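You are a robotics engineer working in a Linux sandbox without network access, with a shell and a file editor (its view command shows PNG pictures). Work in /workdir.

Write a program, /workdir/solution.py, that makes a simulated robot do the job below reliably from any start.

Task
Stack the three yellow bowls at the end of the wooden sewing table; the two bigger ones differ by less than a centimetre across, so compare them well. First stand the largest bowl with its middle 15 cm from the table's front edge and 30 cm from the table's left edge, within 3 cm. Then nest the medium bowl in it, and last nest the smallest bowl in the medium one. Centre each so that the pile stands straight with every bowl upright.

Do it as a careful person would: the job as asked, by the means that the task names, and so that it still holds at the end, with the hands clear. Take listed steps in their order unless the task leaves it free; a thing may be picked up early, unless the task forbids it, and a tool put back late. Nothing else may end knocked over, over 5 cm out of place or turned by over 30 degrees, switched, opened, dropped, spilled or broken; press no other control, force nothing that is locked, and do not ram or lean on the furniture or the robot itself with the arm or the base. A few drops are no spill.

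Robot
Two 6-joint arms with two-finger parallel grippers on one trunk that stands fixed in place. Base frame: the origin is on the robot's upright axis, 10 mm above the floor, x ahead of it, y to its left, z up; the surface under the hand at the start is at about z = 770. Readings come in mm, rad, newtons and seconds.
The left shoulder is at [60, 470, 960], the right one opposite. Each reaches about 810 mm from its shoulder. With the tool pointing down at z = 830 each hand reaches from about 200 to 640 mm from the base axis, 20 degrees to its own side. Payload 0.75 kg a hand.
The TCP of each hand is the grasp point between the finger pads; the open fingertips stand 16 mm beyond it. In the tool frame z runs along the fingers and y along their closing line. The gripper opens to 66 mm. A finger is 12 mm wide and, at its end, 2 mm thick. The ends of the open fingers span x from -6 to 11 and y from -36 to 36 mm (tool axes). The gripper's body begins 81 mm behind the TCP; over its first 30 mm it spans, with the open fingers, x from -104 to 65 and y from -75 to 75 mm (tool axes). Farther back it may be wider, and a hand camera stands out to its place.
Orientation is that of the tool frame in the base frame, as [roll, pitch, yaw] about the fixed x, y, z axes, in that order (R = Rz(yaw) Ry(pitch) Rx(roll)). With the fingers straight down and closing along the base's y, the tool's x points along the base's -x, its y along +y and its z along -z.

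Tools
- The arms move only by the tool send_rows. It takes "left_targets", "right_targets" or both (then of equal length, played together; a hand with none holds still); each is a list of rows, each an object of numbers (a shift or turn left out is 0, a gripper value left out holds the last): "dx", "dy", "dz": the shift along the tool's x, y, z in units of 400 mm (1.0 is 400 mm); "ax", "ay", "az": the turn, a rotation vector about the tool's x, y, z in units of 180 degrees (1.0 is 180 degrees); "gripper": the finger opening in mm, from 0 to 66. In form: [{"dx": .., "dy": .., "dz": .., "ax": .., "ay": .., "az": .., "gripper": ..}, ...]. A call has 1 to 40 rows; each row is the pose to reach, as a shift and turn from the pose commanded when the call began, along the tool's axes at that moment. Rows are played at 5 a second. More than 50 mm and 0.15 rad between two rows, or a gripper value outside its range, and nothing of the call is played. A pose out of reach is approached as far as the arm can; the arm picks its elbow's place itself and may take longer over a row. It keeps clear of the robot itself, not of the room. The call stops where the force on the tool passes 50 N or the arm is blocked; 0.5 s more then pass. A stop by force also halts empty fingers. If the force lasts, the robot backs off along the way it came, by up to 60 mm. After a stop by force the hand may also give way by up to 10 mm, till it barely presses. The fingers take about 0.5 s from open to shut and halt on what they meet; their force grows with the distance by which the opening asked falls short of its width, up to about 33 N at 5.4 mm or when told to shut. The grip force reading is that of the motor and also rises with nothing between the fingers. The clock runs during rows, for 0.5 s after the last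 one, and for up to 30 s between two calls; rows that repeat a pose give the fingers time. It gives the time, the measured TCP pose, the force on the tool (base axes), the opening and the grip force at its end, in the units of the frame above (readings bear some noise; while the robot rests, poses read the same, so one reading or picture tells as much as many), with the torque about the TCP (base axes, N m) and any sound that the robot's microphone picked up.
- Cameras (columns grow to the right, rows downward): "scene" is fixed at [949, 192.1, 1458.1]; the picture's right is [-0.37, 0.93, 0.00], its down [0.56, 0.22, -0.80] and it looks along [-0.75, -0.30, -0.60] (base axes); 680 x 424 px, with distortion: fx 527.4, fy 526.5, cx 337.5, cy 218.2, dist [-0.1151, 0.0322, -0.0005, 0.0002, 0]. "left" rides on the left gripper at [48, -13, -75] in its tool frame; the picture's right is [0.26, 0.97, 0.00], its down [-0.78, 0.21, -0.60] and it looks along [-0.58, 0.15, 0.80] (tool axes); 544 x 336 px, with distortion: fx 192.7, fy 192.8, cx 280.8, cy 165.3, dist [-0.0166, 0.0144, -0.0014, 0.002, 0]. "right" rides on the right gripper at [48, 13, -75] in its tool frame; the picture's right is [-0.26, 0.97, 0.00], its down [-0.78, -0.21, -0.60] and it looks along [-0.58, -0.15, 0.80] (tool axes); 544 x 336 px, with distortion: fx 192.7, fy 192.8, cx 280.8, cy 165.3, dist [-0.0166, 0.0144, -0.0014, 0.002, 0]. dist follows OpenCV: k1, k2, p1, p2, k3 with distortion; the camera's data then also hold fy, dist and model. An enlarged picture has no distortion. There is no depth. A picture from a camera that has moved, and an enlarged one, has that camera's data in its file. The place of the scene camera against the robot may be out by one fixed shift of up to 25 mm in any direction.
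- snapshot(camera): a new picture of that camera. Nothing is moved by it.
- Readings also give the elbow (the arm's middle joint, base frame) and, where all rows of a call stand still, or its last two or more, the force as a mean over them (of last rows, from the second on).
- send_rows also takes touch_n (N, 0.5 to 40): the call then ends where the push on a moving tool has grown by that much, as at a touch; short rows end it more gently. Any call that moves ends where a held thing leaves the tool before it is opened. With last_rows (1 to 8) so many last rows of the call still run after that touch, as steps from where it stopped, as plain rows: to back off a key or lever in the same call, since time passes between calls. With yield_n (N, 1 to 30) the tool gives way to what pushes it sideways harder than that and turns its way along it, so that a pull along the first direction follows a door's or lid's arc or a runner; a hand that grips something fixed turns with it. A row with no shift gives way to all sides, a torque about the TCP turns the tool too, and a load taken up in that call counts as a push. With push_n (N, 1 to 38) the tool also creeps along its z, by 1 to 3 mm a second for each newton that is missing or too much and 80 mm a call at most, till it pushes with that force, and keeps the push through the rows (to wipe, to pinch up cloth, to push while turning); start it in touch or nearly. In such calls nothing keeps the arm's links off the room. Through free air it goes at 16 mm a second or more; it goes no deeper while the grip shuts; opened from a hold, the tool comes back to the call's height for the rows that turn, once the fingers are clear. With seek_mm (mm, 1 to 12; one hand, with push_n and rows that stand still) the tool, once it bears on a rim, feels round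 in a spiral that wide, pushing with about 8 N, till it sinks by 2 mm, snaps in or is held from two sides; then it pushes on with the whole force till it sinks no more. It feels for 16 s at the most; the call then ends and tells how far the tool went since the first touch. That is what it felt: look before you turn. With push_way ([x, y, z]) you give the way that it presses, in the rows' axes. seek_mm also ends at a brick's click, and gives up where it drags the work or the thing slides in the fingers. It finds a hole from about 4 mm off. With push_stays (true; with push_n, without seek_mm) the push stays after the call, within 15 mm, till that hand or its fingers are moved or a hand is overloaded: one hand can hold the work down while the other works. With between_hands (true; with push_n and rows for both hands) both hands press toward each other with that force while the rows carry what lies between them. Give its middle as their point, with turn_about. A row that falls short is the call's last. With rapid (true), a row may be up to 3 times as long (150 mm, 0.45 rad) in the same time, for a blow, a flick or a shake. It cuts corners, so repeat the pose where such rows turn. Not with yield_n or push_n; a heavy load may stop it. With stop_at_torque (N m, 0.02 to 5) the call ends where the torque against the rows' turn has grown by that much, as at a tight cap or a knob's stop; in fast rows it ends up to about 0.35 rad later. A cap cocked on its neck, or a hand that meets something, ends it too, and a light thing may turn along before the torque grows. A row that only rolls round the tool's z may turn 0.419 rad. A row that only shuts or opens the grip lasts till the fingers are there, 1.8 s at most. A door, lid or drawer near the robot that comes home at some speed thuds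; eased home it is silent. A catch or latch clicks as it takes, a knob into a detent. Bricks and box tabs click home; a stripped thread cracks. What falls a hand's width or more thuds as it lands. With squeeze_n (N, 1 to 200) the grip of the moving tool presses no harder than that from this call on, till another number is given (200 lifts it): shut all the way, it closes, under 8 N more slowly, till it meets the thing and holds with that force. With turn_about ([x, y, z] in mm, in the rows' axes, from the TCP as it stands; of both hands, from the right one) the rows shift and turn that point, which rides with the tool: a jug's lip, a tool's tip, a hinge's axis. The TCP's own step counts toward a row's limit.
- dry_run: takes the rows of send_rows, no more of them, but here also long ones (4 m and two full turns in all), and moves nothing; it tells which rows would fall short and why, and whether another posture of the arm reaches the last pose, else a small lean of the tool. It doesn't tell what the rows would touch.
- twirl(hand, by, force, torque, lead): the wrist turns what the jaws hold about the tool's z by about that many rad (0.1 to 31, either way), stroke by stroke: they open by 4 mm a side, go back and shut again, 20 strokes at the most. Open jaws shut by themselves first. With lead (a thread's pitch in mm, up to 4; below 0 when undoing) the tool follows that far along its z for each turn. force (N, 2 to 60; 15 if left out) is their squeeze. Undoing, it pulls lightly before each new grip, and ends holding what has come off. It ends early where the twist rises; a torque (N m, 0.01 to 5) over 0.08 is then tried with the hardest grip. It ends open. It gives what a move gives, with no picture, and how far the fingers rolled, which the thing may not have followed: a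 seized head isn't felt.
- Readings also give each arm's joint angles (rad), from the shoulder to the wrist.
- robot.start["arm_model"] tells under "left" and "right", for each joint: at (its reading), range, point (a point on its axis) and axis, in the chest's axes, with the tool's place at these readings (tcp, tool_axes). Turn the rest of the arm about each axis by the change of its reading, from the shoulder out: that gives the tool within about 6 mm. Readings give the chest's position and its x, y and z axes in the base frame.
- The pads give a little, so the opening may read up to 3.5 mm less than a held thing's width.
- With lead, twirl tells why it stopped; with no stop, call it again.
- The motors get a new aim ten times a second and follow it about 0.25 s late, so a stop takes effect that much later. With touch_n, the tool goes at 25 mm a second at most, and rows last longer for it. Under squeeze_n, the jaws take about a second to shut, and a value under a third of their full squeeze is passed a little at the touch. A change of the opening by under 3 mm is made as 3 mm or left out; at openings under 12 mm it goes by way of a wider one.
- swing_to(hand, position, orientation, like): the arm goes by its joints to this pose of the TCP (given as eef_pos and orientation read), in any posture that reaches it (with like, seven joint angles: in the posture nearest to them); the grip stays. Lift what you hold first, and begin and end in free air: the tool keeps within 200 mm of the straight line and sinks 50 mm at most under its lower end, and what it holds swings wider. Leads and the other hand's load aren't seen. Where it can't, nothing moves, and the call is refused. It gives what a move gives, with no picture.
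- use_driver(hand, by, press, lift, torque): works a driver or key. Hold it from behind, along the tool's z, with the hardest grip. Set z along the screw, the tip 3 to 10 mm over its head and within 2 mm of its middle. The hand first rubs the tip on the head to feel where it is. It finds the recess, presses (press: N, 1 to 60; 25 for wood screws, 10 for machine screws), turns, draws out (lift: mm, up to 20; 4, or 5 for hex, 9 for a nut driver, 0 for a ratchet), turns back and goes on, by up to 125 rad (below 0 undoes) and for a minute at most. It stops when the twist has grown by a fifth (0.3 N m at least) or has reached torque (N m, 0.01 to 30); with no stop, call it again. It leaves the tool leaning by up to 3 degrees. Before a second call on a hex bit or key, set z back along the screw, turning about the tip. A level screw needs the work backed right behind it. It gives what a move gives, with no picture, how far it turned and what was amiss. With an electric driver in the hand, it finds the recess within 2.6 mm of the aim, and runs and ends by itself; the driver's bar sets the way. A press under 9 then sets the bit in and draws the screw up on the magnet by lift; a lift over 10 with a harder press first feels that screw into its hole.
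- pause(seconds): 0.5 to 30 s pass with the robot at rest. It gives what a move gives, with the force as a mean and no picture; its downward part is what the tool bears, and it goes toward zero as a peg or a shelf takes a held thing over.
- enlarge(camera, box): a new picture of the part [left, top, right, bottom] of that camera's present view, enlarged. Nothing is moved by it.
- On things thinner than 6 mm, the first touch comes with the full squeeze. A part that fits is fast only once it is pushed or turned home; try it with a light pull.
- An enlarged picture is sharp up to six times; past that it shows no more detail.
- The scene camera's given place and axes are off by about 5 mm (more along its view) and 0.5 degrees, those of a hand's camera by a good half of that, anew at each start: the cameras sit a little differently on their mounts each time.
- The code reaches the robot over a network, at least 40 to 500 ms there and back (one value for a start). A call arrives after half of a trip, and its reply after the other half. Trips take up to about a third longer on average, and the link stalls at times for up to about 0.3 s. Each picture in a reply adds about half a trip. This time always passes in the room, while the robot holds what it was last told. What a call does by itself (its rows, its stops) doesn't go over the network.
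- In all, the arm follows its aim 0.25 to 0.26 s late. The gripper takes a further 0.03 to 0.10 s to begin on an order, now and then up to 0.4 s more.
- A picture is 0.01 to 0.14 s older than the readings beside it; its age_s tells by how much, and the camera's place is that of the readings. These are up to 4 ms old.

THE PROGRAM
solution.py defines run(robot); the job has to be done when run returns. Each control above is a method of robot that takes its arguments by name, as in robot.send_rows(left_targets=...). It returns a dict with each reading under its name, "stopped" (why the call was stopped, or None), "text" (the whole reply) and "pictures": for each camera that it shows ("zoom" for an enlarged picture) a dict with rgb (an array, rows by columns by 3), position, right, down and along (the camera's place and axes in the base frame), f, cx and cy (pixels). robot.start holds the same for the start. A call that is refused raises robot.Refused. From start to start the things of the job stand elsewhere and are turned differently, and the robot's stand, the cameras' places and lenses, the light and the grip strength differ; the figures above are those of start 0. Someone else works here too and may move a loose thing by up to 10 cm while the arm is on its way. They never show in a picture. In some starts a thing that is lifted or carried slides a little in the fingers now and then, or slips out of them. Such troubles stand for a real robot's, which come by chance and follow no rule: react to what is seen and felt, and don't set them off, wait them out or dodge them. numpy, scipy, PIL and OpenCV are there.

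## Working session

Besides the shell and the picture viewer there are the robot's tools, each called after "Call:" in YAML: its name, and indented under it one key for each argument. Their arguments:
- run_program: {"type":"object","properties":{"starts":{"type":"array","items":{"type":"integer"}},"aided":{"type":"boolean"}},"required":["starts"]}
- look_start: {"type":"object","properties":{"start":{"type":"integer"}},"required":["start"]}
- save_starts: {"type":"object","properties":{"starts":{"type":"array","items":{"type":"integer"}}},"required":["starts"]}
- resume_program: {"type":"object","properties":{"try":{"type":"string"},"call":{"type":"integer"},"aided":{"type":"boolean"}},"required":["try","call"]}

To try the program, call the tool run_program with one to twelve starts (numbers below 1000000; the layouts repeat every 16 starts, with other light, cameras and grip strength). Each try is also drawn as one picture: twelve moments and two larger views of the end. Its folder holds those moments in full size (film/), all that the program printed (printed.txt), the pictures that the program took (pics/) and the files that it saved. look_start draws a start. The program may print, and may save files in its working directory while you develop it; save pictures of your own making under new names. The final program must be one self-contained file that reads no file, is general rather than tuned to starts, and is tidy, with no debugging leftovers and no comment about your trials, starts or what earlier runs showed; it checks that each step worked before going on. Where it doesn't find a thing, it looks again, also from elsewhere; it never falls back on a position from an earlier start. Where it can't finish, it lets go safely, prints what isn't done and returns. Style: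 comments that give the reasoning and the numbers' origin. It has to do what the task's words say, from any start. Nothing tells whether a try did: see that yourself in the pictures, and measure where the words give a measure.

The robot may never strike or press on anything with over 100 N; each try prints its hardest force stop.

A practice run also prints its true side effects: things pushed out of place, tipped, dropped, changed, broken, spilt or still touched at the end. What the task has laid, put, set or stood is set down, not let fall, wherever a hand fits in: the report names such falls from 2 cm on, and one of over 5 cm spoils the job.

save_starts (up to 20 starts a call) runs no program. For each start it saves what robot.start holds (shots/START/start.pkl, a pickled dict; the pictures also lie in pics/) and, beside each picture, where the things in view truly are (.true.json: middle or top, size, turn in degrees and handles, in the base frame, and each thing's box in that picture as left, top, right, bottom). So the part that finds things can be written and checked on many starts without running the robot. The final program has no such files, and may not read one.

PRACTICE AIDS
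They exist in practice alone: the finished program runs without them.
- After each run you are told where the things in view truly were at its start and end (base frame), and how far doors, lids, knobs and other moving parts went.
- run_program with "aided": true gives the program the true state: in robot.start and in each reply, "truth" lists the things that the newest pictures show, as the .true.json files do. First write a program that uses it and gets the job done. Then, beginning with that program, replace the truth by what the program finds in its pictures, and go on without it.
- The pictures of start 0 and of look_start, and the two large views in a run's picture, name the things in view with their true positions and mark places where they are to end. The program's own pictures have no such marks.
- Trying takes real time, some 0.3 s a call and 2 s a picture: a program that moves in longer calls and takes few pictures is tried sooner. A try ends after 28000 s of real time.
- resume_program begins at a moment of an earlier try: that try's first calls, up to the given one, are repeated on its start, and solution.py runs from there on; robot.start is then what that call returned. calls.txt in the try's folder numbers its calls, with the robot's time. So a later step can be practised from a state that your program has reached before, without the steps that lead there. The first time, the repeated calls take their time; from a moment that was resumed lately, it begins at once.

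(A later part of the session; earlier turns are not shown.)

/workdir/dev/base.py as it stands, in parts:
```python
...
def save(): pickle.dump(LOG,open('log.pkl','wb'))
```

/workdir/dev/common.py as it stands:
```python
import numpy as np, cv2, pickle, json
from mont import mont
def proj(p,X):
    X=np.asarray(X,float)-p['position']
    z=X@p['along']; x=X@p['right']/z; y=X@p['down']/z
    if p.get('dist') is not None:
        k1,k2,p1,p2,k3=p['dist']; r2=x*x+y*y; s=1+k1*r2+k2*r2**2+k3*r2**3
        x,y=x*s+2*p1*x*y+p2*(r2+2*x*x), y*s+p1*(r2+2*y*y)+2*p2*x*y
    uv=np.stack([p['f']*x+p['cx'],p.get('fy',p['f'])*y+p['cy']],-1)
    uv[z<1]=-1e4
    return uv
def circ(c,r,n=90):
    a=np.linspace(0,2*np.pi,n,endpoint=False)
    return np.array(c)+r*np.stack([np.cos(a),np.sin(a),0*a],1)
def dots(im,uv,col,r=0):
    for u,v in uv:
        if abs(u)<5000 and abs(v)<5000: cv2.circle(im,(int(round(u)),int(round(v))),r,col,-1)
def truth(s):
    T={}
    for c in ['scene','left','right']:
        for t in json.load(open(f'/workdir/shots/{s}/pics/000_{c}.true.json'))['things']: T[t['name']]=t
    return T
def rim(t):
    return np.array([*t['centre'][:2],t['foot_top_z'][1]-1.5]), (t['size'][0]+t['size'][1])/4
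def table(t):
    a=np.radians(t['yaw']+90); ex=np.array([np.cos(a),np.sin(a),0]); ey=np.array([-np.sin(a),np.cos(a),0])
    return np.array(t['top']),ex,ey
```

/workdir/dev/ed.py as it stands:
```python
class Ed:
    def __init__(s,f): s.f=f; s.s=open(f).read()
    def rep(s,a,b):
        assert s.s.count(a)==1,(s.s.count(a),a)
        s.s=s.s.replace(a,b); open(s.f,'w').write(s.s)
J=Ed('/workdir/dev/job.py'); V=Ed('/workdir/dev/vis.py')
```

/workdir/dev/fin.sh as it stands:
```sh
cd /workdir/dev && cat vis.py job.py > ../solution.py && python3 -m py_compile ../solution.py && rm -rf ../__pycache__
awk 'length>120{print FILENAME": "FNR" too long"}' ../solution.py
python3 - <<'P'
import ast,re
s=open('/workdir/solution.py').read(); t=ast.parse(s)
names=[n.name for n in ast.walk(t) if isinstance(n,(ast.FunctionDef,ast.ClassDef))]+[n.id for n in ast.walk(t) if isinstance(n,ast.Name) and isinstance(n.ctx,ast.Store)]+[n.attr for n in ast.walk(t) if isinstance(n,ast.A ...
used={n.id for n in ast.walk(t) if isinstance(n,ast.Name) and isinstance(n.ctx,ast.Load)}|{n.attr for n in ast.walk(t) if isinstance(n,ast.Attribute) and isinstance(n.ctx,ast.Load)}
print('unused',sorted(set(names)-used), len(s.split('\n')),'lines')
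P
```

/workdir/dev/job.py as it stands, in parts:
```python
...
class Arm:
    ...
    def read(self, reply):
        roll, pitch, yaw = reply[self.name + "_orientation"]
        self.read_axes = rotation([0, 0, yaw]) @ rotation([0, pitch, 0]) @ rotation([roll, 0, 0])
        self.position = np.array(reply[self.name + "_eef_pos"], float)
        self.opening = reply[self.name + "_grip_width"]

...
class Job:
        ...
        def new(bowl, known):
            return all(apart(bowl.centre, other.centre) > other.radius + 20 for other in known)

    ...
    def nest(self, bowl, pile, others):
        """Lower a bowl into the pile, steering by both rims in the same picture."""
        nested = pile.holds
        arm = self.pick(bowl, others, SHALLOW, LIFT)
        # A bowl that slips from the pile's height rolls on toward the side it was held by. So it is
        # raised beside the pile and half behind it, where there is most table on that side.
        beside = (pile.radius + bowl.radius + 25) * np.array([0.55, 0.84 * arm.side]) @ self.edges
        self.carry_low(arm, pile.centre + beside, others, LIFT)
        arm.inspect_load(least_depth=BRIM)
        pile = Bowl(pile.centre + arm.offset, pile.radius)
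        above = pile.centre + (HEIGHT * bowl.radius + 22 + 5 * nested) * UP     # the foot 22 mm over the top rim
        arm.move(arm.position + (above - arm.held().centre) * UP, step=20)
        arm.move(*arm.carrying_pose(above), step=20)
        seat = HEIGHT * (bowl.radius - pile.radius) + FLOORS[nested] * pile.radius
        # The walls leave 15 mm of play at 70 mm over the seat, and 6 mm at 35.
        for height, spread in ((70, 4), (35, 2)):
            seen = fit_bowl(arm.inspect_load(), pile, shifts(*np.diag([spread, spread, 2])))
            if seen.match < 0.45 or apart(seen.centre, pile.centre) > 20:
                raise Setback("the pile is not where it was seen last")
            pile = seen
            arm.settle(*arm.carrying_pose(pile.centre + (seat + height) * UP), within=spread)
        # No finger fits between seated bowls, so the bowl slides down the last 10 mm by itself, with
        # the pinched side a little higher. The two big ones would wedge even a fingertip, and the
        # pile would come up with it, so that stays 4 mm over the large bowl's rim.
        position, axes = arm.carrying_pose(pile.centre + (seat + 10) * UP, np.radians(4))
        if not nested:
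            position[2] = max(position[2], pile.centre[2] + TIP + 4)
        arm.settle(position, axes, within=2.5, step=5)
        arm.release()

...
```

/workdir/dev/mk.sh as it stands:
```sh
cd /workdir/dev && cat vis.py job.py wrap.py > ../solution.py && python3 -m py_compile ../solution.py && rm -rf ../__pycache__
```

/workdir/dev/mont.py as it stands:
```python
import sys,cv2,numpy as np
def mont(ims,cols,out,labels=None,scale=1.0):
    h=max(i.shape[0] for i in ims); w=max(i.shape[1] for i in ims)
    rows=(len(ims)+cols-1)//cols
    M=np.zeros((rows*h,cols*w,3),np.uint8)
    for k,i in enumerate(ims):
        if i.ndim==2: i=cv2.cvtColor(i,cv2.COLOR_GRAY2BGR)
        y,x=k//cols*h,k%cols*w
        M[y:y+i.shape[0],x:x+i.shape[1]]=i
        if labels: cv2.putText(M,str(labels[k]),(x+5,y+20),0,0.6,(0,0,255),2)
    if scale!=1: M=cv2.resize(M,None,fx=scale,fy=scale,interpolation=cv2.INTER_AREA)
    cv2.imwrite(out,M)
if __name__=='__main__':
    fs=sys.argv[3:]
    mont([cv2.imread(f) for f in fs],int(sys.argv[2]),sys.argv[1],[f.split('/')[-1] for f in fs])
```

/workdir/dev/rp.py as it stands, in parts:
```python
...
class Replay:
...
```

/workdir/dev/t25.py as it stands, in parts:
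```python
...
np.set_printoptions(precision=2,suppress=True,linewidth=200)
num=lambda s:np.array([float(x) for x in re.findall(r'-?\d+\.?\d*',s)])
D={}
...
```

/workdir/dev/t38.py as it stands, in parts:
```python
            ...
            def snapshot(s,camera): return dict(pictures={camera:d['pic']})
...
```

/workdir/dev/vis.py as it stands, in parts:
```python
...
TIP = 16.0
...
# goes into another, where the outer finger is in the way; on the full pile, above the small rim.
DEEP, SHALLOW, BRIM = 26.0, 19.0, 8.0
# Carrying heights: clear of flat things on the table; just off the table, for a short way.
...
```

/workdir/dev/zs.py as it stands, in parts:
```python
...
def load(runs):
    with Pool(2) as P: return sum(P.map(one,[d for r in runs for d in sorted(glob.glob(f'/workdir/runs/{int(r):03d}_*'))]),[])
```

```bash
cd /workdir; sed -n 182,191p runs/047_start8/calls.txt; cat > solution.py <<'P'
def run(robot):
    for cam in ("left","scene"):
        r=robot.snapshot(camera=cam)
    print([(t['name'],t['centre'],t['tilt']) for t in r['truth'] if t['name'].endswith('bowl')], robot.start.get('left_eef_pos'))
P
```

```text
182 325.0 s send_rows
183 326.9 s send_rows
184 327.2 s snapshot
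185 329.6 s send_rows
186 332.1 s send_rows
187 334.0 s send_rows
188 338.3 s send_rows
189 338.7 s snapshot
190 339.4 s enlarge
191 342.2 s enlarge
```

Call:
resume_program:
  try: "047_start8"
  call: 187
  aided: true

```text
start 8: the program ran to its end; ended at 335 s after 2 calls; force stops 0; side effects: none; picture: runs/048_start8/film.png
truly, at the start (base frame, mm): large bowl middle [512.0, -182.0, 821.0], turned 84.0 degrees; sewing table top top [445.0, -1090.0, 775.0], turned -96.0 degrees; medium bowl middle [476.0, 222.0, 819.0], turned -68.0 degrees; small bowl middle [365.0, -146.0, 809.0], turned 84.0 degrees; marking chalk middle [601.0, -202.0, 779.0], turned -137.0 degrees; coat button middle [614.0, -263.0, 777.0], turned 107.0 degrees; pattern weight middle [610.0, -303.0, 794.0], turned 84.0 degrees
truly, at the end (base frame, mm): large bowl middle [404.0, 56.0, 821.0], turned 117.0 degrees; sewing table top top [445.0, -1090.0, 775.0], turned -96.0 degrees; medium bowl middle [404.0, 56.0, 828.0], turned -141.0 degrees; small bowl middle [365.0, -146.0, 809.0], turned 84.0 degrees; hem piece middle [638.0, -2.0, 775.0], its own corners [[713.0, -85.0, 776.0], [732.0, 52.0, 776.0], [567.0, 77.0, 776.0], [548.0, -60.0, 777.0]], 100% lying open; pattern weight middle [597.0, -423.0, 794.0], turned 84.0 degrees; marking chalk middle [601.0, -202.0, 779.0], turned -137.0 degrees; pattern weight middle [623.0, -365.0, 794.0], turned 84.0 degrees; tracing sheet middle [600.0, -584.0, 775.0], its own corners [[682.0, -663.0, 775.0], [696.0, -524.0, 775.0], [518.0, -505.0, 775.0], [503.0, -644.0, 776.0]], 100% lying open; pattern weight middle [610.0, -303.0, 794.0], turned 84.0 degrees; hand crank machine bobbin drawer middle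 [765.0, 22.0, 801.0], slid to 0.0 (shut 0.0, open 55.0); coat button middle [614.0, -263.0, 777.0], turned 107.0 degrees
truly, parts that move: hand crank machine crank turns from 0 (shut) to 360 (open) degrees: 0 at the start, 0 to 0 on the way, 0 at the end; presser feet drawer slides from 0 (shut) to 328 (open) mm: 0 at the start, 0 to 0 on the way, 0 at the end; light pad key slides from 0 (shut) to 3 (open) mm: -0 at the start, -0 to -0 on the way, -0 at the end; hand crank machine bobbin drawer slides from 0 (shut) to 55 (open) mm: 0 at the start, 0 to 0 on the way, 0 at the end; hand crank machine needle bar slides from 0 (shut) to 24 (open) mm: 0 at the start, 0 to 0 on the way, 0 at the end; hand crank machine feed dog slides from -3 (shut) to 3 (open) mm: 0 at the start, 0 to 0 on the way, 0 at the end; zippers drawer slides from 0 (shut) to 328 (open) mm: 0 at the start, 0 to 0 on the way, 0 at the end; hand crank machine foot lever turns from 0 (shut) to 50 (open) degrees: 0 at the start, 0 to 0 on the way, 0 at the end
[('large bowl', [404.0, 56.0, 821.0], 0), ('medium bowl', [404.0, 56.0, 828.0], 1), ('small bowl', [365.0, -146.0, 809.0], 0)] [393.4, 65.7, 985.9]
```

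Call:
resume_program:
  try: "047_start8"
  call: 186
  aided: true

```text
start 8: the program ran to its end; ended at 333 s after 2 calls; force stops 0; side effects: none; picture: runs/049_start8/film.png
truly, at the start (base frame, mm): large bowl middle [512.0, -182.0, 821.0], turned 84.0 degrees; sewing table top top [445.0, -1090.0, 775.0], turned -96.0 degrees; medium bowl middle [476.0, 222.0, 819.0], turned -68.0 degrees; small bowl middle [365.0, -146.0, 809.0], turned 84.0 degrees; marking chalk middle [601.0, -202.0, 779.0], turned -137.0 degrees; coat button middle [614.0, -263.0, 777.0], turned 107.0 degrees; pattern weight middle [610.0, -303.0, 794.0], turned 84.0 degrees
truly, at the end (base frame, mm): large bowl middle [404.0, 56.0, 821.0], turned 117.0 degrees; sewing table top top [445.0, -1090.0, 775.0], turned -96.0 degrees; medium bowl middle [404.0, 56.0, 828.0], turned -141.0 degrees; small bowl middle [365.0, -146.0, 809.0], turned 84.0 degrees; hem piece middle [638.0, -2.0, 775.0], its own corners [[713.0, -85.0, 776.0], [732.0, 52.0, 776.0], [567.0, 77.0, 776.0], [548.0, -60.0, 777.0]], 100% lying open; marking chalk middle [601.0, -202.0, 779.0], turned -137.0 degrees; pattern weight middle [597.0, -423.0, 794.0], turned 84.0 degrees; hand crank machine bobbin drawer middle [765.0, 22.0, 801.0], slid to 0.0 (shut 0.0, open 55.0); pattern weight middle [623.0, -365.0, 794.0], turned 84.0 degrees; tracing sheet middle [600.0, -584.0, 775.0], its own corners [[682.0, -663.0, 775.0], [696.0, -524.0, 775.0], [518.0, -505.0, 775.0], [503.0, -644.0, 776.0]], 100% lying open; pattern weight middle [610.0, -303.0, 794.0], turned 84.0 degrees; coat button middle [614.0, -263.0, 777.0], turned 107.0 degrees; hand crank machine needle bar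 middle [850.0, 13.0, 929.0], slid to 0.0 (shut 0.0, open 24.0)
truly, parts that move: hand crank machine crank turns from 0 (shut) to 360 (open) degrees: 0 at the start, 0 to 0 on the way, 0 at the end; presser feet drawer slides from 0 (shut) to 328 (open) mm: 0 at the start, 0 to 0 on the way, 0 at the end; light pad key slides from 0 (shut) to 3 (open) mm: -0 at the start, -0 to -0 on the way, -0 at the end; hand crank machine bobbin drawer slides from 0 (shut) to 55 (open) mm: 0 at the start, 0 to 0 on the way, 0 at the end; hand crank machine needle bar slides from 0 (shut) to 24 (open) mm: 0 at the start, 0 to 0 on the way, 0 at the end; hand crank machine feed dog slides from -3 (shut) to 3 (open) mm: 0 at the start, 0 to 0 on the way, 0 at the end; zippers drawer slides from 0 (shut) to 328 (open) mm: 0 at the start, 0 to 0 on the way, 0 at the end; hand crank machine foot lever turns from 0 (shut) to 50 (open) degrees: 0 at the start, 0 to 0 on the way, 0 at the end
[('large bowl', [404.0, 56.0, 821.0], 0), ('medium bowl', [404.0, 56.0, 828.0], 1), ('small bowl', [365.0, -146.0, 809.0], 0)] [403.2, 54.6, 936.8]
```

```bash
cd /workdir; python3 - <<'P'
import pickle
L=pickle.load(open('runs/047_start8/log.pkl','rb'))
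rows=L[186][1]['left_targets']
open('solution.py','w').write(f'''
ROWS={rows!r}
def run(robot):
    prev={{k:0 for k in ROWS[0]}}
    def look():
        r=robot.snapshot(camera="left")
        print([(t['name'][0],t['centre'],t['tilt']) for t in r['truth'] if t['name'][0] in 'lm' and t['name'].endswith('bowl')])
    look()
    for row in ROWS[:-1]:
        r=robot.send_rows(left_targets=[{{k:row[k]-prev[k] for k in row}}]); prev=row
        print(r['left_eef_pos'],end=' '); look()
''')
P
```

```text
(no output)
```

Call:
resume_program:
  try: "047_start8"
  call: 185
  aided: true

```text
start 8: the program ran to its end; ended at 342 s after 15 calls; force stops 0; side effects: none; picture: runs/050_start8/film.png
truly, at the start (base frame, mm): large bowl middle [512.0, -182.0, 821.0], turned 84.0 degrees; sewing table top top [445.0, -1090.0, 775.0], turned -96.0 degrees; medium bowl middle [476.0, 222.0, 819.0], turned -68.0 degrees; small bowl middle [365.0, -146.0, 809.0], turned 84.0 degrees; marking chalk middle [601.0, -202.0, 779.0], turned -137.0 degrees; coat button middle [614.0, -263.0, 777.0], turned 107.0 degrees; pattern weight middle [610.0, -303.0, 794.0], turned 84.0 degrees
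truly, at the end (base frame, mm): large bowl middle [410.0, 58.0, 821.0], turned 118.0 degrees; sewing table top top [445.0, -1090.0, 775.0], turned -96.0 degrees; medium bowl middle [410.0, 58.0, 828.0], turned -139.0 degrees; small bowl middle [365.0, -146.0, 809.0], turned 84.0 degrees; hem piece middle [638.0, -2.0, 775.0], its own corners [[713.0, -85.0, 776.0], [732.0, 52.0, 776.0], [567.0, 77.0, 776.0], [548.0, -60.0, 777.0]], 100% lying open; marking chalk middle [601.0, -202.0, 779.0], turned -137.0 degrees; pattern weight middle [597.0, -423.0, 794.0], turned 84.0 degrees; hand crank machine bobbin drawer middle [765.0, 22.0, 801.0], slid to 0.0 (shut 0.0, open 55.0); pattern weight middle [623.0, -365.0, 794.0], turned 84.0 degrees; tracing sheet middle [600.0, -584.0, 775.0], its own corners [[682.0, -663.0, 775.0], [696.0, -524.0, 775.0], [518.0, -505.0, 775.0], [503.0, -644.0, 776.0]], 100% lying open; pattern weight middle [610.0, -303.0, 794.0], turned 84.0 degrees; coat button middle [614.0, -263.0, 777.0], turned 107.0 degrees; hand crank machine needle bar middle [850.0, 13.0, 929.0], slid to 0.0 (shut 0.0, open 24.0)
truly, parts that move: hand crank machine crank turns from 0 (shut) to 360 (open) degrees: 0 at the start, 0 to 0 on the way, 0 at the end; presser feet drawer slides from 0 (shut) to 328 (open) mm: 0 at the start, 0 to 0 on the way, 0 at the end; light pad key slides from 0 (shut) to 3 (open) mm: -0 at the start, -0 to -0 on the way, -0 at the end; hand crank machine bobbin drawer slides from 0 (shut) to 55 (open) mm: 0 at the start, 0 to 0 on the way, 0 at the end; hand crank machine needle bar slides from 0 (shut) to 24 (open) mm: 0 at the start, 0 to 0 on the way, 0 at the end; hand crank machine feed dog slides from -3 (shut) to 3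 (open) mm: 0 at the start, 0 to 0 on the way, 0 at the end; zippers drawer slides from 0 (shut) to 328 (open) mm: 0 at the start, 0 to 0 on the way, 0 at the end; hand crank machine foot lever turns from 0 (shut) to 50 (open) degrees: 0 at the start, 0 to 0 on the way, 0 at the end
[('l', [450.0, 11.0, 822.0], 2), ('m', [451.0, 11.0, 831.0], 3)]
[405.8, 52.5, 888.0] [('l', [449.0, 12.0, 822.0], 2), ('m', [450.0, 12.0, 831.0], 4)]
[404.8, 53.6, 893.0] [('l', [446.0, 15.0, 824.0], 6), ('m', [447.0, 15.0, 833.0], 7)]
[404.8, 53.4, 900.6] [('l', [443.0, 18.0, 827.0], 10), ('m', [445.0, 18.0, 835.0], 12)]
[403.9, 54.3, 907.6] [('l', [439.0, 23.0, 829.0], 15), ('m', [442.0, 22.0, 837.0], 17)]
[403.1, 55.0, 914.0] [('l', [435.0, 28.0, 831.0], 20), ('m', [438.0, 27.0, 839.0], 22)]
[402.6, 55.9, 920.8] [('l', [430.0, 34.0, 832.0], 25), ('m', [433.0, 32.0, 840.0], 27)]
[402.5, 55.9, 936.2] [('l', [410.0, 58.0, 821.0], 0), ('m', [410.0, 58.0, 828.0], 0)]
```

```bash
cd /workdir; ls runs/050_start8/pics | grep png | tr '\n' ' '; python3 - <<'P'
from PIL import Image
import glob,sys
sys.path.insert(0,'dev')
from rp import Replay
R=Replay('runs/047_start8')
f=sorted(glob.glob('runs/050_start8/pics/*_left.png'))
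fs=[f'runs/047_start8/pics/{R.num[184]}_left.png',f[-8],f[-4]]
W=Image.new('RGB',(544*3,336+400))
for i,k in enumerate(fs):
    im=Image.open(k); W.paste(im,(544*i,0)); W.paste(im.crop((210,70,346,170)).resize((544,400),Image.BICUBIC),(544*i,336))
W.save('/tmp/m.png')
P
```

```text
222_left.png 224_left.png 226_left.png 228_left.png 231_left.png 233_left.png 235_left.png 237_left.png 
```

View /tmp/m.png

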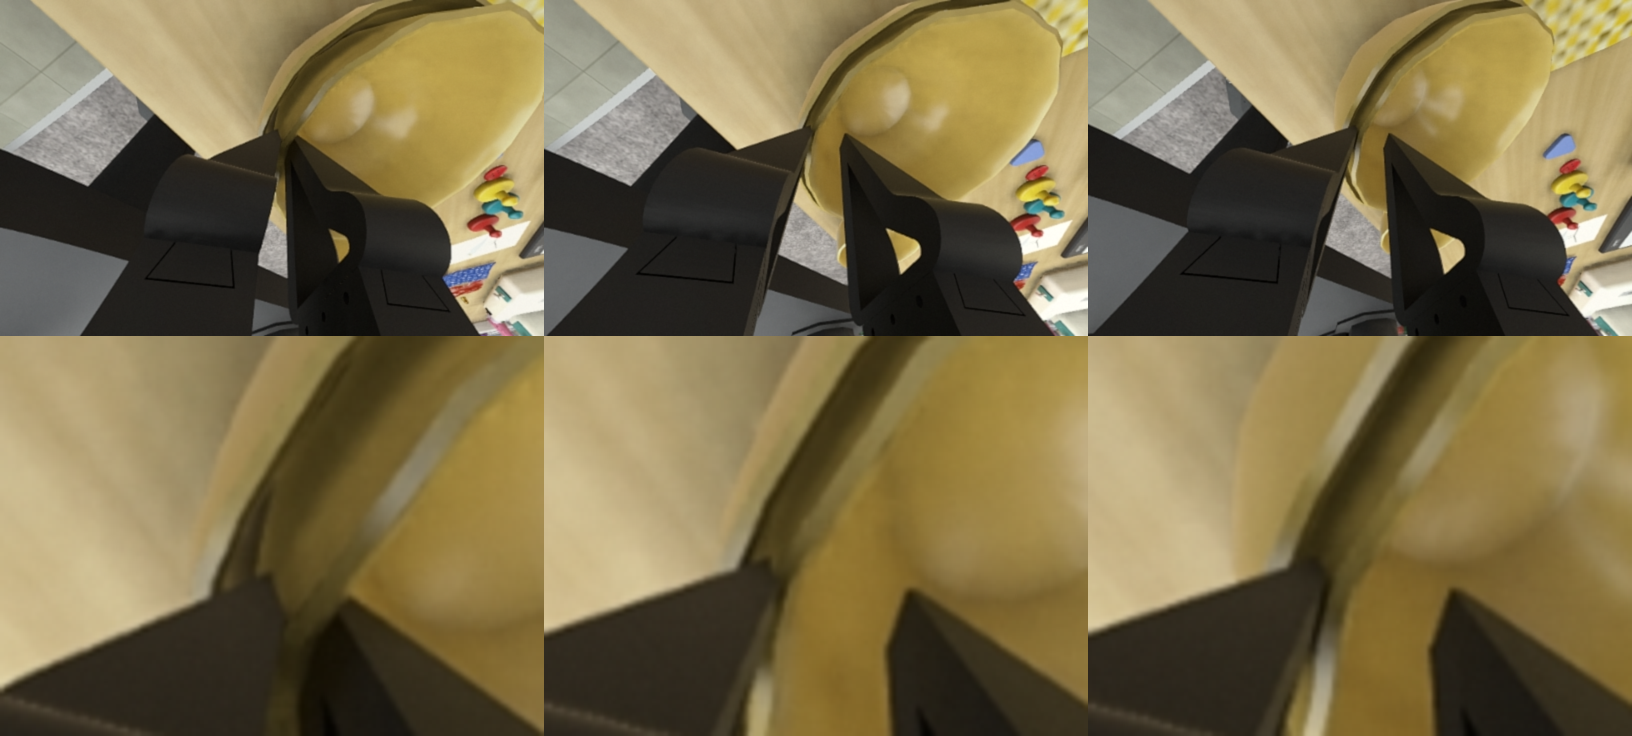

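```bash
cd /workdir/dev; cat > t40.py <<'P'
import glob,re,sys,numpy as np
num=lambda s:np.array([float(x) for x in re.findall(r'-?\d+\.?\d*',s)])
rows=[]
for f in sorted(glob.glob('/workdir/runs/*/log.txt')):
    d=f.split('/')[3]
    if int(d[:3])<int(sys.argv[1]): continue
    if 'pile.centre[2] + TIP +' not in open(f.replace('log.txt','solution.py')).read(): continue
    T={};rel=None;last='';dep=0
    for l in open(f):
        w=l.split()
        if not w: continue
        if w[0]=='TRUE': T[w[1]]=num(l)
        elif w[0]=='depth': dep=float(w[1])
        elif len(w)>3 and w[3].startswith('release') and 'settle<nest' in last and len(T)==3: rel=dict(T)
        elif w[0]=='stock' and rel:
            if np.linalg.norm(rel['s'][:2]-rel['l'][:2])>50: rows.append((rel['m'][2]-T['l'][2]-7,rel['m'][2]-T['m'][2],dep,rel['m'][3],rel['l'][3],round(np.linalg.norm(T['l'][:2]-rel['l'][:2])),d))
            rel=None
        if len(w)>3 and w[1].startswith('t') and w[0].isdigit(): last=w[3]
print('over seat, fall, depth, m tilt, l tilt, pile shift')
for r in sorted(rows): print(*[int(x) for x in r[:-1]],r[-1][:3]+':'+r[-1][9:],end=' | ')
P
python3 t40.py 0
```

```text
over seat, fall, depth, m tilt, l tilt, pile shift
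8 8 17 3 0 1 014:68 | 10 7 17 4 0 0 017:68 | 11 7 18 5 0 0 047:12 | 11 11 20 3 0 6 014:12 | 11 11 20 4 0 4 046:182 | 12 9 19 5 2 5 014:10 | 12 9 21 4 0 0 019:25 | 12 12 12 6 0 1 034:169 | 12 12 18 5 0 3 019:22 | 12 12 18 6 0 2 036:28 | 12 12 19 5 0 0 019:19 | 12 12 22 5 0 5 039:9 | 13 10 17 5 3 3 035:168 | 13 10 19 6 0 1 019:20 | 13 10 22 4 3 2 015:73 | 13 13 5 6 0 1 029:6 | 13 13 19 5 0 0 034:163 | 13 13 20 4 3 65 047:8 | 13 13 21 4 0 1 034:165 | 14 11 21 4 0 1 014:6 | 14 14 9 6 0 0 034:167 | 14 14 18 5 0 1 019:24 | 14 14 19 5 0 0 014:14 | 14 14 19 5 0 1 030:19 | 14 14 21 4 3 6 019:17 | 14 14 22 3 0 0 017:28 | 14 14 22 4 0 1 015:12 | 15 12 23 3 0 1 030:92 | 15 15 18 5 0 1 015:46 | 15 15 22 4 0 1 047:3 | 16 16 20 4 0 1 019:16 | 16 16 21 4 0 3 019:23 | 16 16 23 5 0 2 019:18 | 17 17 12 7 0 1 030:83 | 17 17 23 3 0 2 030:21 | 18 18 9 7 0 1 030:30 | 18 18 14 6 0 1 017:46 | 
```

```bash
cd /workdir/dev; python3 - <<'P'
from ed import *
V.rep("DEEP, SHALLOW, BRIM = 26.0, 19.0, 8.0","DEEP, SHALLOW, BRIM = 26.0, 18.0, 8.0")
J.rep('''        # the pinched side a little higher. The two big ones would wedge even a fingertip, and the
        # pile would come up with it, so that stays 4 mm over the large bowl's rim.
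''','''        # the pinched side a little higher. The two big ones would wedge even a fingertip and come up
        # with it, so that stays 7 mm over the large bowl's rim, which rises by 5 if it tilts along.
''')
J.rep("pile.centre[2] + TIP + 4)","pile.centre[2] + TIP + 7)")
P
sh mk.sh
```

```text
(no output)
```

Call:
run_program:
  starts: [8,17,21,18,73,92]
  aided: true

```text
start 8: the program ran to its end; ended at 178 s after 111 calls; force stops 0; side effects: none; picture: runs/051_start8/film.png
truly, at the start (base frame, mm): large bowl middle [512.0, -182.0, 821.0], turned 84.0 degrees; sewing table top top [445.0, -1090.0, 775.0], turned -96.0 degrees; medium bowl middle [476.0, 222.0, 819.0], turned -68.0 degrees; small bowl middle [365.0, -146.0, 809.0], turned 84.0 degrees; marking chalk middle [601.0, -202.0, 779.0], turned -137.0 degrees; coat button middle [614.0, -263.0, 777.0], turned 107.0 degrees; pattern weight middle [610.0, -303.0, 794.0], turned 84.0 degrees
truly, at the end (base frame, mm): large bowl middle [445.0, 15.0, 821.0], turned 98.0 degrees; sewing table top top [445.0, -1090.0, 775.0], turned -96.0 degrees; medium bowl middle [445.0, 15.0, 828.0], turned -87.0 degrees; small bowl middle [443.0, 17.0, 824.0], turned 65.0 degrees; pattern weight middle [597.0, -423.0, 794.0], turned 84.0 degrees; pattern weight middle [623.0, -365.0, 794.0], turned 84.0 degrees; tracing sheet middle [600.0, -584.0, 775.0], its own corners [[682.0, -663.0, 775.0], [696.0, -524.0, 775.0], [518.0, -505.0, 775.0], [503.0, -644.0, 776.0]], 100% lying open; pattern weight middle [610.0, -303.0, 794.0], turned 84.0 degrees; coat button middle [614.0, -263.0, 777.0], turned 107.0 degrees
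truly, parts that move: hand crank machine crank turns from 0 (shut) to 360 (open) degrees: 0 at the start, 0 to 0 on the way, 0 at the end; presser feet drawer slides from 0 (shut) to 328 (open) mm: 0 at the start, 0 to 0 on the way, 0 at the end; hand crank machine bobbin drawer slides from 0 (shut) to 55 (open) mm: 0 at the start, 0 to 0 on the way, 0 at the end; light pad key slides from 0 (shut) to 3 (open) mm: -0 at the start, -0 to -0 on the way, -0 at the end; hand crank machine needle bar slides from 0 (shut) to 24 (open) mm: 0 at the start, 0 to 0 on the way, 0 at the end; hand crank machine feed dog slides from -3 (shut) to 3 (open) mm: 0 at the start, 0 to 0 on the way, 0 at the end; hand crank machine foot lever turns from 0 (shut) to 50 (open) degrees: 0 at the start, 0 to 0 on the way, 0 at the end; hand crank machine presser foot slides from 0 (shut) to 13 (open) mm: 0 at the start, 0 to 0 on the way, 0 at the end
SURVEY goal [453.9   9.7 776.5] radii [76.3 72.4 57.6] shift [-11.4 -11.4 -11.9]
Done: the three bowls stand nested at their place.

start 17: the program ran to its end; ended at 176 s after 108 calls; force stops 0; side effects: none; picture: runs/051_start17/film.png
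truly, at the start (base frame, mm): large bowl middle [504.0, -138.0, 832.0], turned 95.0 degrees; medium bowl middle [383.0, 243.0, 830.0], turned -1.0 degrees; small bowl middle [339.0, -162.0, 821.0], turned 122.0 degrees; marking chalk middle [596.0, -141.0, 792.0], turned -126.0 degrees; coat button middle [620.0, -196.0, 791.0], turned -62.0 degrees; pattern weight middle [623.0, -238.0, 807.0], turned 95.0 degrees; hem piece middle [594.0, 63.0, 789.0], its own corners [[683.0, -4.0, 789.0], [675.0, 134.0, 790.0], [508.0, 127.0, 790.0], [516.0, -11.0, 790.0]], 100% lying open; pattern weight middle [648.0, -296.0, 807.0], turned 95.0 degrees
truly, at the end (base frame, mm): large bowl middle [420.0, 43.0, 832.0], turned 91.0 degrees; sewing table top top [612.0, -1042.0, 788.0], turned -85.0 degrees; medium bowl middle [421.0, 43.0, 839.0], turned -11.0 degrees; small bowl middle [424.0, 44.0, 835.0], turned 68.0 degrees; pattern weight middle [634.0, -358.0, 807.0], turned 95.0 degrees; pattern weight middle [648.0, -296.0, 807.0], turned 95.0 degrees; tracing sheet middle [667.0, -516.0, 789.0], its own corners [[763.0, -578.0, 789.0], [751.0, -438.0, 789.0], [572.0, -454.0, 789.0], [584.0, -593.0, 789.0]], 100% lying open; pattern weight middle [623.0, -238.0, 807.0], turned 95.0 degrees
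truly, parts that move: hand crank machine crank turns from 0 (shut) to 360 (open) degrees: 0 at the start, 0 to 0 on the way, 0 at the end; hand crank machine bobbin drawer slides from 0 (shut) to 55 (open) mm: 0 at the start, 0 to 0 on the way, 0 at the end; hand crank machine needle bar slides from 0 (shut) to 24 (open) mm: 0 at the start, 0 to 0 on the way, 0 at the end; hand crank machine foot lever turns from 0 (shut) to 50 (open) degrees: 0 at the start, 0 to 0 on the way, 0 at the end; hand crank machine presser foot slides from 0 (shut) to 13 (open) mm: 0 at the start, 0 to 0 on the way, 0 at the end
SURVEY goal [409.6  41.1 787.3] radii [72.4 68.9 55.5] shift [ -2.6  -1.2 -10.1]
Done: the three bowls stand nested at their place.

start 21: the program ran to its end; ended at 163 s after 103 calls; force stops 0; side effects: none; picture: runs/051_start21/film.png
truly, at the start (base frame, mm): large bowl middle [487.0, -152.0, 834.0], turned 91.0 degrees; sewing table top top [534.0, -1061.0, 788.0], turned -89.0 degrees; medium bowl middle [377.0, 230.0, 832.0], turned 109.0 degrees; small bowl middle [322.0, -202.0, 822.0], turned -104.0 degrees; hem piece middle [590.0, 43.0, 789.0], its own corners [[675.0, -30.0, 789.0], [676.0, 108.0, 789.0], [509.0, 112.0, 789.0], [508.0, -25.0, 790.0]], 100% lying open; marking chalk middle [579.0, -161.0, 792.0], turned -129.0 degrees
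truly, at the end (base frame, mm): large bowl middle [402.0, 38.0, 834.0], turned 97.0 degrees; medium bowl middle [402.0, 39.0, 841.0], turned 97.0 degrees; small bowl middle [404.0, 42.0, 837.0], turned -137.0 degrees; pattern weight middle [602.0, -380.0, 807.0], turned 91.0 degrees; pattern weight middle [621.0, -319.0, 807.0], turned 91.0 degrees; tracing sheet middle [625.0, -539.0, 789.0], its own corners [[716.0, -608.0, 788.0], [713.0, -468.0, 788.0], [533.0, -471.0, 788.0], [536.0, -611.0, 789.0]], 100% lying open; pattern weight middle [599.0, -260.0, 807.0], turned 91.0 degrees; coat button middle [599.0, -219.0, 790.0], turned -65.0 degrees
truly, parts that move: hand crank machine crank turns from 0 (shut) to 360 (open) degrees: 0 at the start, 0 to 0 on the way, 0 at the end; hand crank machine bobbin drawer slides from 0 (shut) to 55 (open) mm: 0 at the start, 0 to 0 on the way, 0 at the end
SURVEY goal [400.5  37.1 791.1] radii [75.6 72.1 57.2] shift [ 3.8 15.5 -4.4]
Done: the three bowls stand nested at their place.

start 18: the program ran to its end; ended at 163 s after 105 calls; force stops 0; side effects: none; picture: runs/051_start18/film.png
truly, at the start (base frame, mm): large bowl middle [448.0, -263.0, 826.0], turned 88.0 degrees; medium bowl middle [358.0, 126.0, 824.0], turned -3.0 degrees; small bowl middle [299.0, -238.0, 815.0], turned 88.0 degrees; pattern weight middle [555.0, -376.0, 800.0], turned 88.0 degrees; coat button middle [556.0, -334.0, 784.0], turned 112.0 degrees; pattern weight middle [573.0, -437.0, 800.0], turned 88.0 degrees; marking chalk middle [539.0, -276.0, 785.0], turned -132.0 degrees; pattern weight middle [551.0, -496.0, 800.0], turned 88.0 degrees; hand crank machine crank middle [775.0, -386.0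, 988.0], turned to 0.0 degrees (shut 0.0, open 360.0); hem piece middle [561.0, -73.0, 782.0], its own corners [[642.0, -150.0, 782.0], [649.0, -12.0, 782.0], [483.0, 0.0, 782.0], [475.0, -138.0, 783.0]], 100% lying open; tracing sheet middle [567.0, -656.0, 782.0], its own corners [[654.0, -729.0, 781.0], [659.0, -589.0, 781.0], [479.0, -584.0, 781.0], [475.0, -724.0, 782.0]], 100% lying open; light pad key middle [703.0, -570.0, 795.0], slid to -0.0 (shut 0.0, open 3.0); hand crank machine middle [781.0, -170.0, 920.0], turned -92.0 degrees; presser feet drawer middle [416.0, -12.0, 637.0], slid to 33.3 (shut 0.0, open 328.0)
truly, at the end (base frame, mm): large bowl middle [377.0, -68.0, 826.0], turned 119.0 degrees; sewing table top top [451.0, -1173.0, 781.0], turned -92.0 degrees; medium bowl middle [377.0, -68.0, 833.0], turned -10.0 degrees; small bowl middle [376.0, -72.0, 829.0], turned 75.0 degrees; pattern weight middle [551.0, -496.0, 800.0], turned 88.0 degrees; pattern weight middle [555.0, -376.0, 800.0], turned 88.0 degrees; pattern weight middle [573.0, -437.0, 800.0], turned 88.0 degrees; coat button middle [556.0, -334.0, 784.0], turned 112.0 degrees; marking chalk middle [539.0, -276.0, 785.0], turned -132.0 degrees; tracing sheet middle [567.0, -656.0, 782.0], its own corners [[654.0, -729.0, 781.0], [659.0, -589.0, 781.0], [479.0, -584.0, 781.0], [475.0, -724.0, 782.0]], 100% lying open
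truly, parts that move: hand crank machine crank turns from 0 (shut) to 360 (open) degrees: 0 at the start, 0 to 0 on the way, 0 at the end; light pad key slides from 0 (shut) to 3 (open) mm: -0 at the start, -0 to -0 on the way, -0 at the end; presser feet drawer slides from 0 (shut) to 328 (open) mm: 33.3 at the start, 33.3 to 33.3 on the way, 33.3 at the end; hand crank machine bobbin drawer slides from 0 (shut) to 55 (open) mm: 0 at the start, 0 to 0 on the way, 0 at the end; hand crank machine feed dog slides from -3 (shut) to 3 (open) mm: 0 at the start, 0 to 0 on the way, 0 at the end; hand crank machine foot lever turns from 0 (shut) to 50 (open) degrees: 0 at the start, 0 to 0 on the way, 0 at the end; hand crank machine presser foot slides from 0 (shut) to 13 (open) mm: 0 at the start, 0 to 0 on the way, 0 at the end
SURVEY goal [369.8 -63.9 778.5] radii [75.1 71.6 56.9] shift [ 4.6 -0.2 -1. ]
Done: the three bowls stand nested at their place.

start 73: the program ran to its end; ended at 128 s after 103 calls; force stops 0; side effects: none; picture: runs/051_start73/film.png
truly, at the start (base frame, mm): large bowl middle [463.0, -224.0, 833.0], turned 84.0 degrees; sewing table top top [395.0, -1132.0, 788.0], turned -96.0 degrees; medium bowl middle [418.0, 176.0, 831.0], turned 27.0 degrees; small bowl middle [307.0, -180.0, 822.0], turned -178.0 degrees; marking chalk middle [552.0, -244.0, 792.0], turned -137.0 degrees; hem piece middle [589.0, -44.0, 789.0], its own corners [[664.0, -126.0, 789.0], [683.0, 10.0, 789.0], [518.0, 35.0, 789.0], [499.0, -101.0, 790.0]], 100% lying open; coat button middle [564.0, -305.0, 790.0], turned 107.0 degrees; pattern weight middle [560.0, -345.0, 807.0], turned 84.0 degrees
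truly, at the end (base frame, mm): large bowl middle [397.0, -16.0, 833.0], turned 102.0 degrees; sewing table top top [395.0, -1132.0, 788.0], turned -96.0 degrees; medium bowl middle [397.0, -15.0, 844.0], turned 12.0 degrees; small bowl middle [398.0, -13.0, 840.0], turned 146.0 degrees; pattern weight middle [547.0, -464.0, 807.0], turned 84.0 degrees; pattern weight middle [574.0, -407.0, 807.0], turned 84.0 degrees; pattern weight middle [560.0, -345.0, 807.0], turned 84.0 degrees; coat button middle [564.0, -305.0, 790.0], turned 107.0 degrees; tracing sheet middle [550.0, -625.0, 789.0], its own corners [[632.0, -705.0, 788.0], [647.0, -565.0, 788.0], [468.0, -546.0, 788.0], [453.0, -685.0, 789.0]], 100% lying open; marking chalk middle [552.0, -244.0, 792.0], turned -137.0 degrees
truly, parts that move: hand crank machine crank turns from 0 (shut) to 360 (open) degrees: 0 at the start, 0 to 0 on the way, 0 at the end; presser feet drawer slides from 0 (shut) to 328 (open) mm: 27.4 at the start, 27.4 to 27.4 on the way, 27.4 at the end; hand crank machine bobbin drawer slides from 0 (shut) to 55 (open) mm: 0 at the start, 0 to 0 on the way, 0 at the end; hand crank machine needle bar slides from 0 (shut) to 24 (open) mm: 0 at the start, 0 to 0 on the way, 0 at the end; hand crank machine foot lever turns from 0 (shut) to 50 (open) degrees: 0 at the start, 0 to 0 on the way, 0 at the end; hand crank machine presser foot slides from 0 (shut) to 13 (open) mm: 0 at the start, 0 to 0 on the way, 0 at the end
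SURVEY goal [400.1 -25.9 787.8] radii [75.5 71.8 56.9] shift [  8.3   8.8 -15.2]
Done: the three bowls stand nested at their place.

start 92: the program ran to its end; ended at 140 s after 106 calls; force stops 0; side effects: none; picture: runs/051_start92/film.png
truly, at the start (base frame, mm): large bowl middle [445.0, -220.0, 830.0], turned 90.0 degrees; sewing table top top [474.0, -1130.0, 786.0], turned -90.0 degrees; medium bowl middle [351.0, 174.0, 828.0], turned 154.0 degrees; small bowl middle [288.0, -182.0, 819.0], turned 176.0 degrees; marking chalk middle [536.0, -231.0, 790.0], turned -131.0 degrees; coat button middle [555.0, -289.0, 788.0], turned 113.0 degrees; hem piece middle [552.0, -28.0, 786.0], its own corners [[635.0, -102.0, 786.0], [639.0, 36.0, 787.0], [472.0, 43.0, 787.0], [468.0, -94.0, 787.0]], 100% lying open; pattern weight middle [555.0, -330.0, 805.0], turned 90.0 degrees; pattern weight middle [575.0, -390.0, 805.0], turned 90.0 degrees
truly, at the end (base frame, mm): large bowl middle [371.0, -24.0, 830.0], turned 114.0 degrees; sewing table top top [474.0, -1130.0, 786.0], turned -90.0 degrees; medium bowl middle [371.0, -24.0, 837.0], turned 140.0 degrees; small bowl middle [373.0, -20.0, 833.0], turned 154.0 degrees; pattern weight middle [555.0, -450.0, 805.0], turned 90.0 degrees; pattern weight middle [555.0, -330.0, 805.0], turned 90.0 degrees; pattern weight middle [575.0, -390.0, 805.0], turned 90.0 degrees; coat button middle [555.0, -289.0, 788.0], turned 113.0 degrees; marking chalk middle [536.0, -231.0, 790.0], turned -131.0 degrees; tracing sheet middle [575.0, -610.0, 786.0], its own corners [[664.0, -680.0, 786.0], [665.0, -540.0, 786.0], [485.0, -540.0, 786.0], [484.0, -680.0, 786.0]], 100% lying open
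truly, parts that move: hand crank machine crank turns from 0 (shut) to 360 (open) degrees: 0 at the start, 0 to 0 on the way, 0 at the end; hand crank machine bobbin drawer slides from 0 (shut) to 55 (open) mm: 0 at the start, 0 to 0 on the way, 0 at the end; light pad key slides from 0 (shut) to 3 (open) mm: -0 at the start, -0 to -0 on the way, -0 at the end; hand crank machine needle bar slides from 0 (shut) to 24 (open) mm: 0 at the start, 0 to 0 on the way, 0 at the end; hand crank machine feed dog slides from -3 (shut) to 3 (open) mm: 0 at the start, 0 to 0 on the way, 0 at the end; hand crank machine foot lever turns from 0 (shut) to 50 (open) degrees: 0 at the start, 0 to 0 on the way, 0 at the end; hand crank machine presser foot slides from 0 (shut) to 13 (open) mm: 0 at the start, 0 to 0 on the way, 0 at the end
SURVEY goal [365.  -29.5 786.4] radii [73.9 70.6 56.1] shift [-4.4 11.4 -9.5]
Done: the three bowls stand nested at their place.
```

```bash
cd /workdir/dev; python3 t40.py 51; echo; python3 summ.py 51; sh fin.sh; cp ../solution.py old/final_v3.py
```

```text
over seat, fall, depth, m tilt, l tilt, pile shift
10 10 17 5 1 0 051:17 | 15 11 19 6 4 5 051:73 | 15 15 21 6 0 2 051:18 | 17 17 20 5 3 3 051:8 | 17 17 21 3 0 2 051:21 | 17 17 24 4 0 3 051:92 | 
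8: L/M 1.054 goal(0,-2) pile (-7,-1) (-7,0) (-7,0) fall m17/5° s12/6° end 7 (0,0) (3,0) 
17: L/M 1.051 goal(-1,-1) pile (7,-2) (12,-1) (12,-1) fall m10/5° s5/5° end 12 (1,1) (4,1) 
18: L/M 1.049 goal(-2,1) pile (2,4) (6,4) (4,3) fall m15/6° s14/5° end 5 (0,1) (4,1) 
21: L/M 1.049 goal(-1,0) pile (-2,3) (-1,1) (-2,1) fall m17/3° s11/3° end 2 (1,1) (4,1) 
73: L/M 1.052 goal(-1,2) pile (-4,9) (-5,11) (-5,11) fall m11/6° s10/7° end 12 (1,0) (3,0) 
92: L/M 1.047 goal(1,0) pile (4,6) (7,3) (6,6) fall m17/4° s8/4° end 9 (0,1) (4,1) 
unused ['_', '__init__', 'run'] 1137 lines
```

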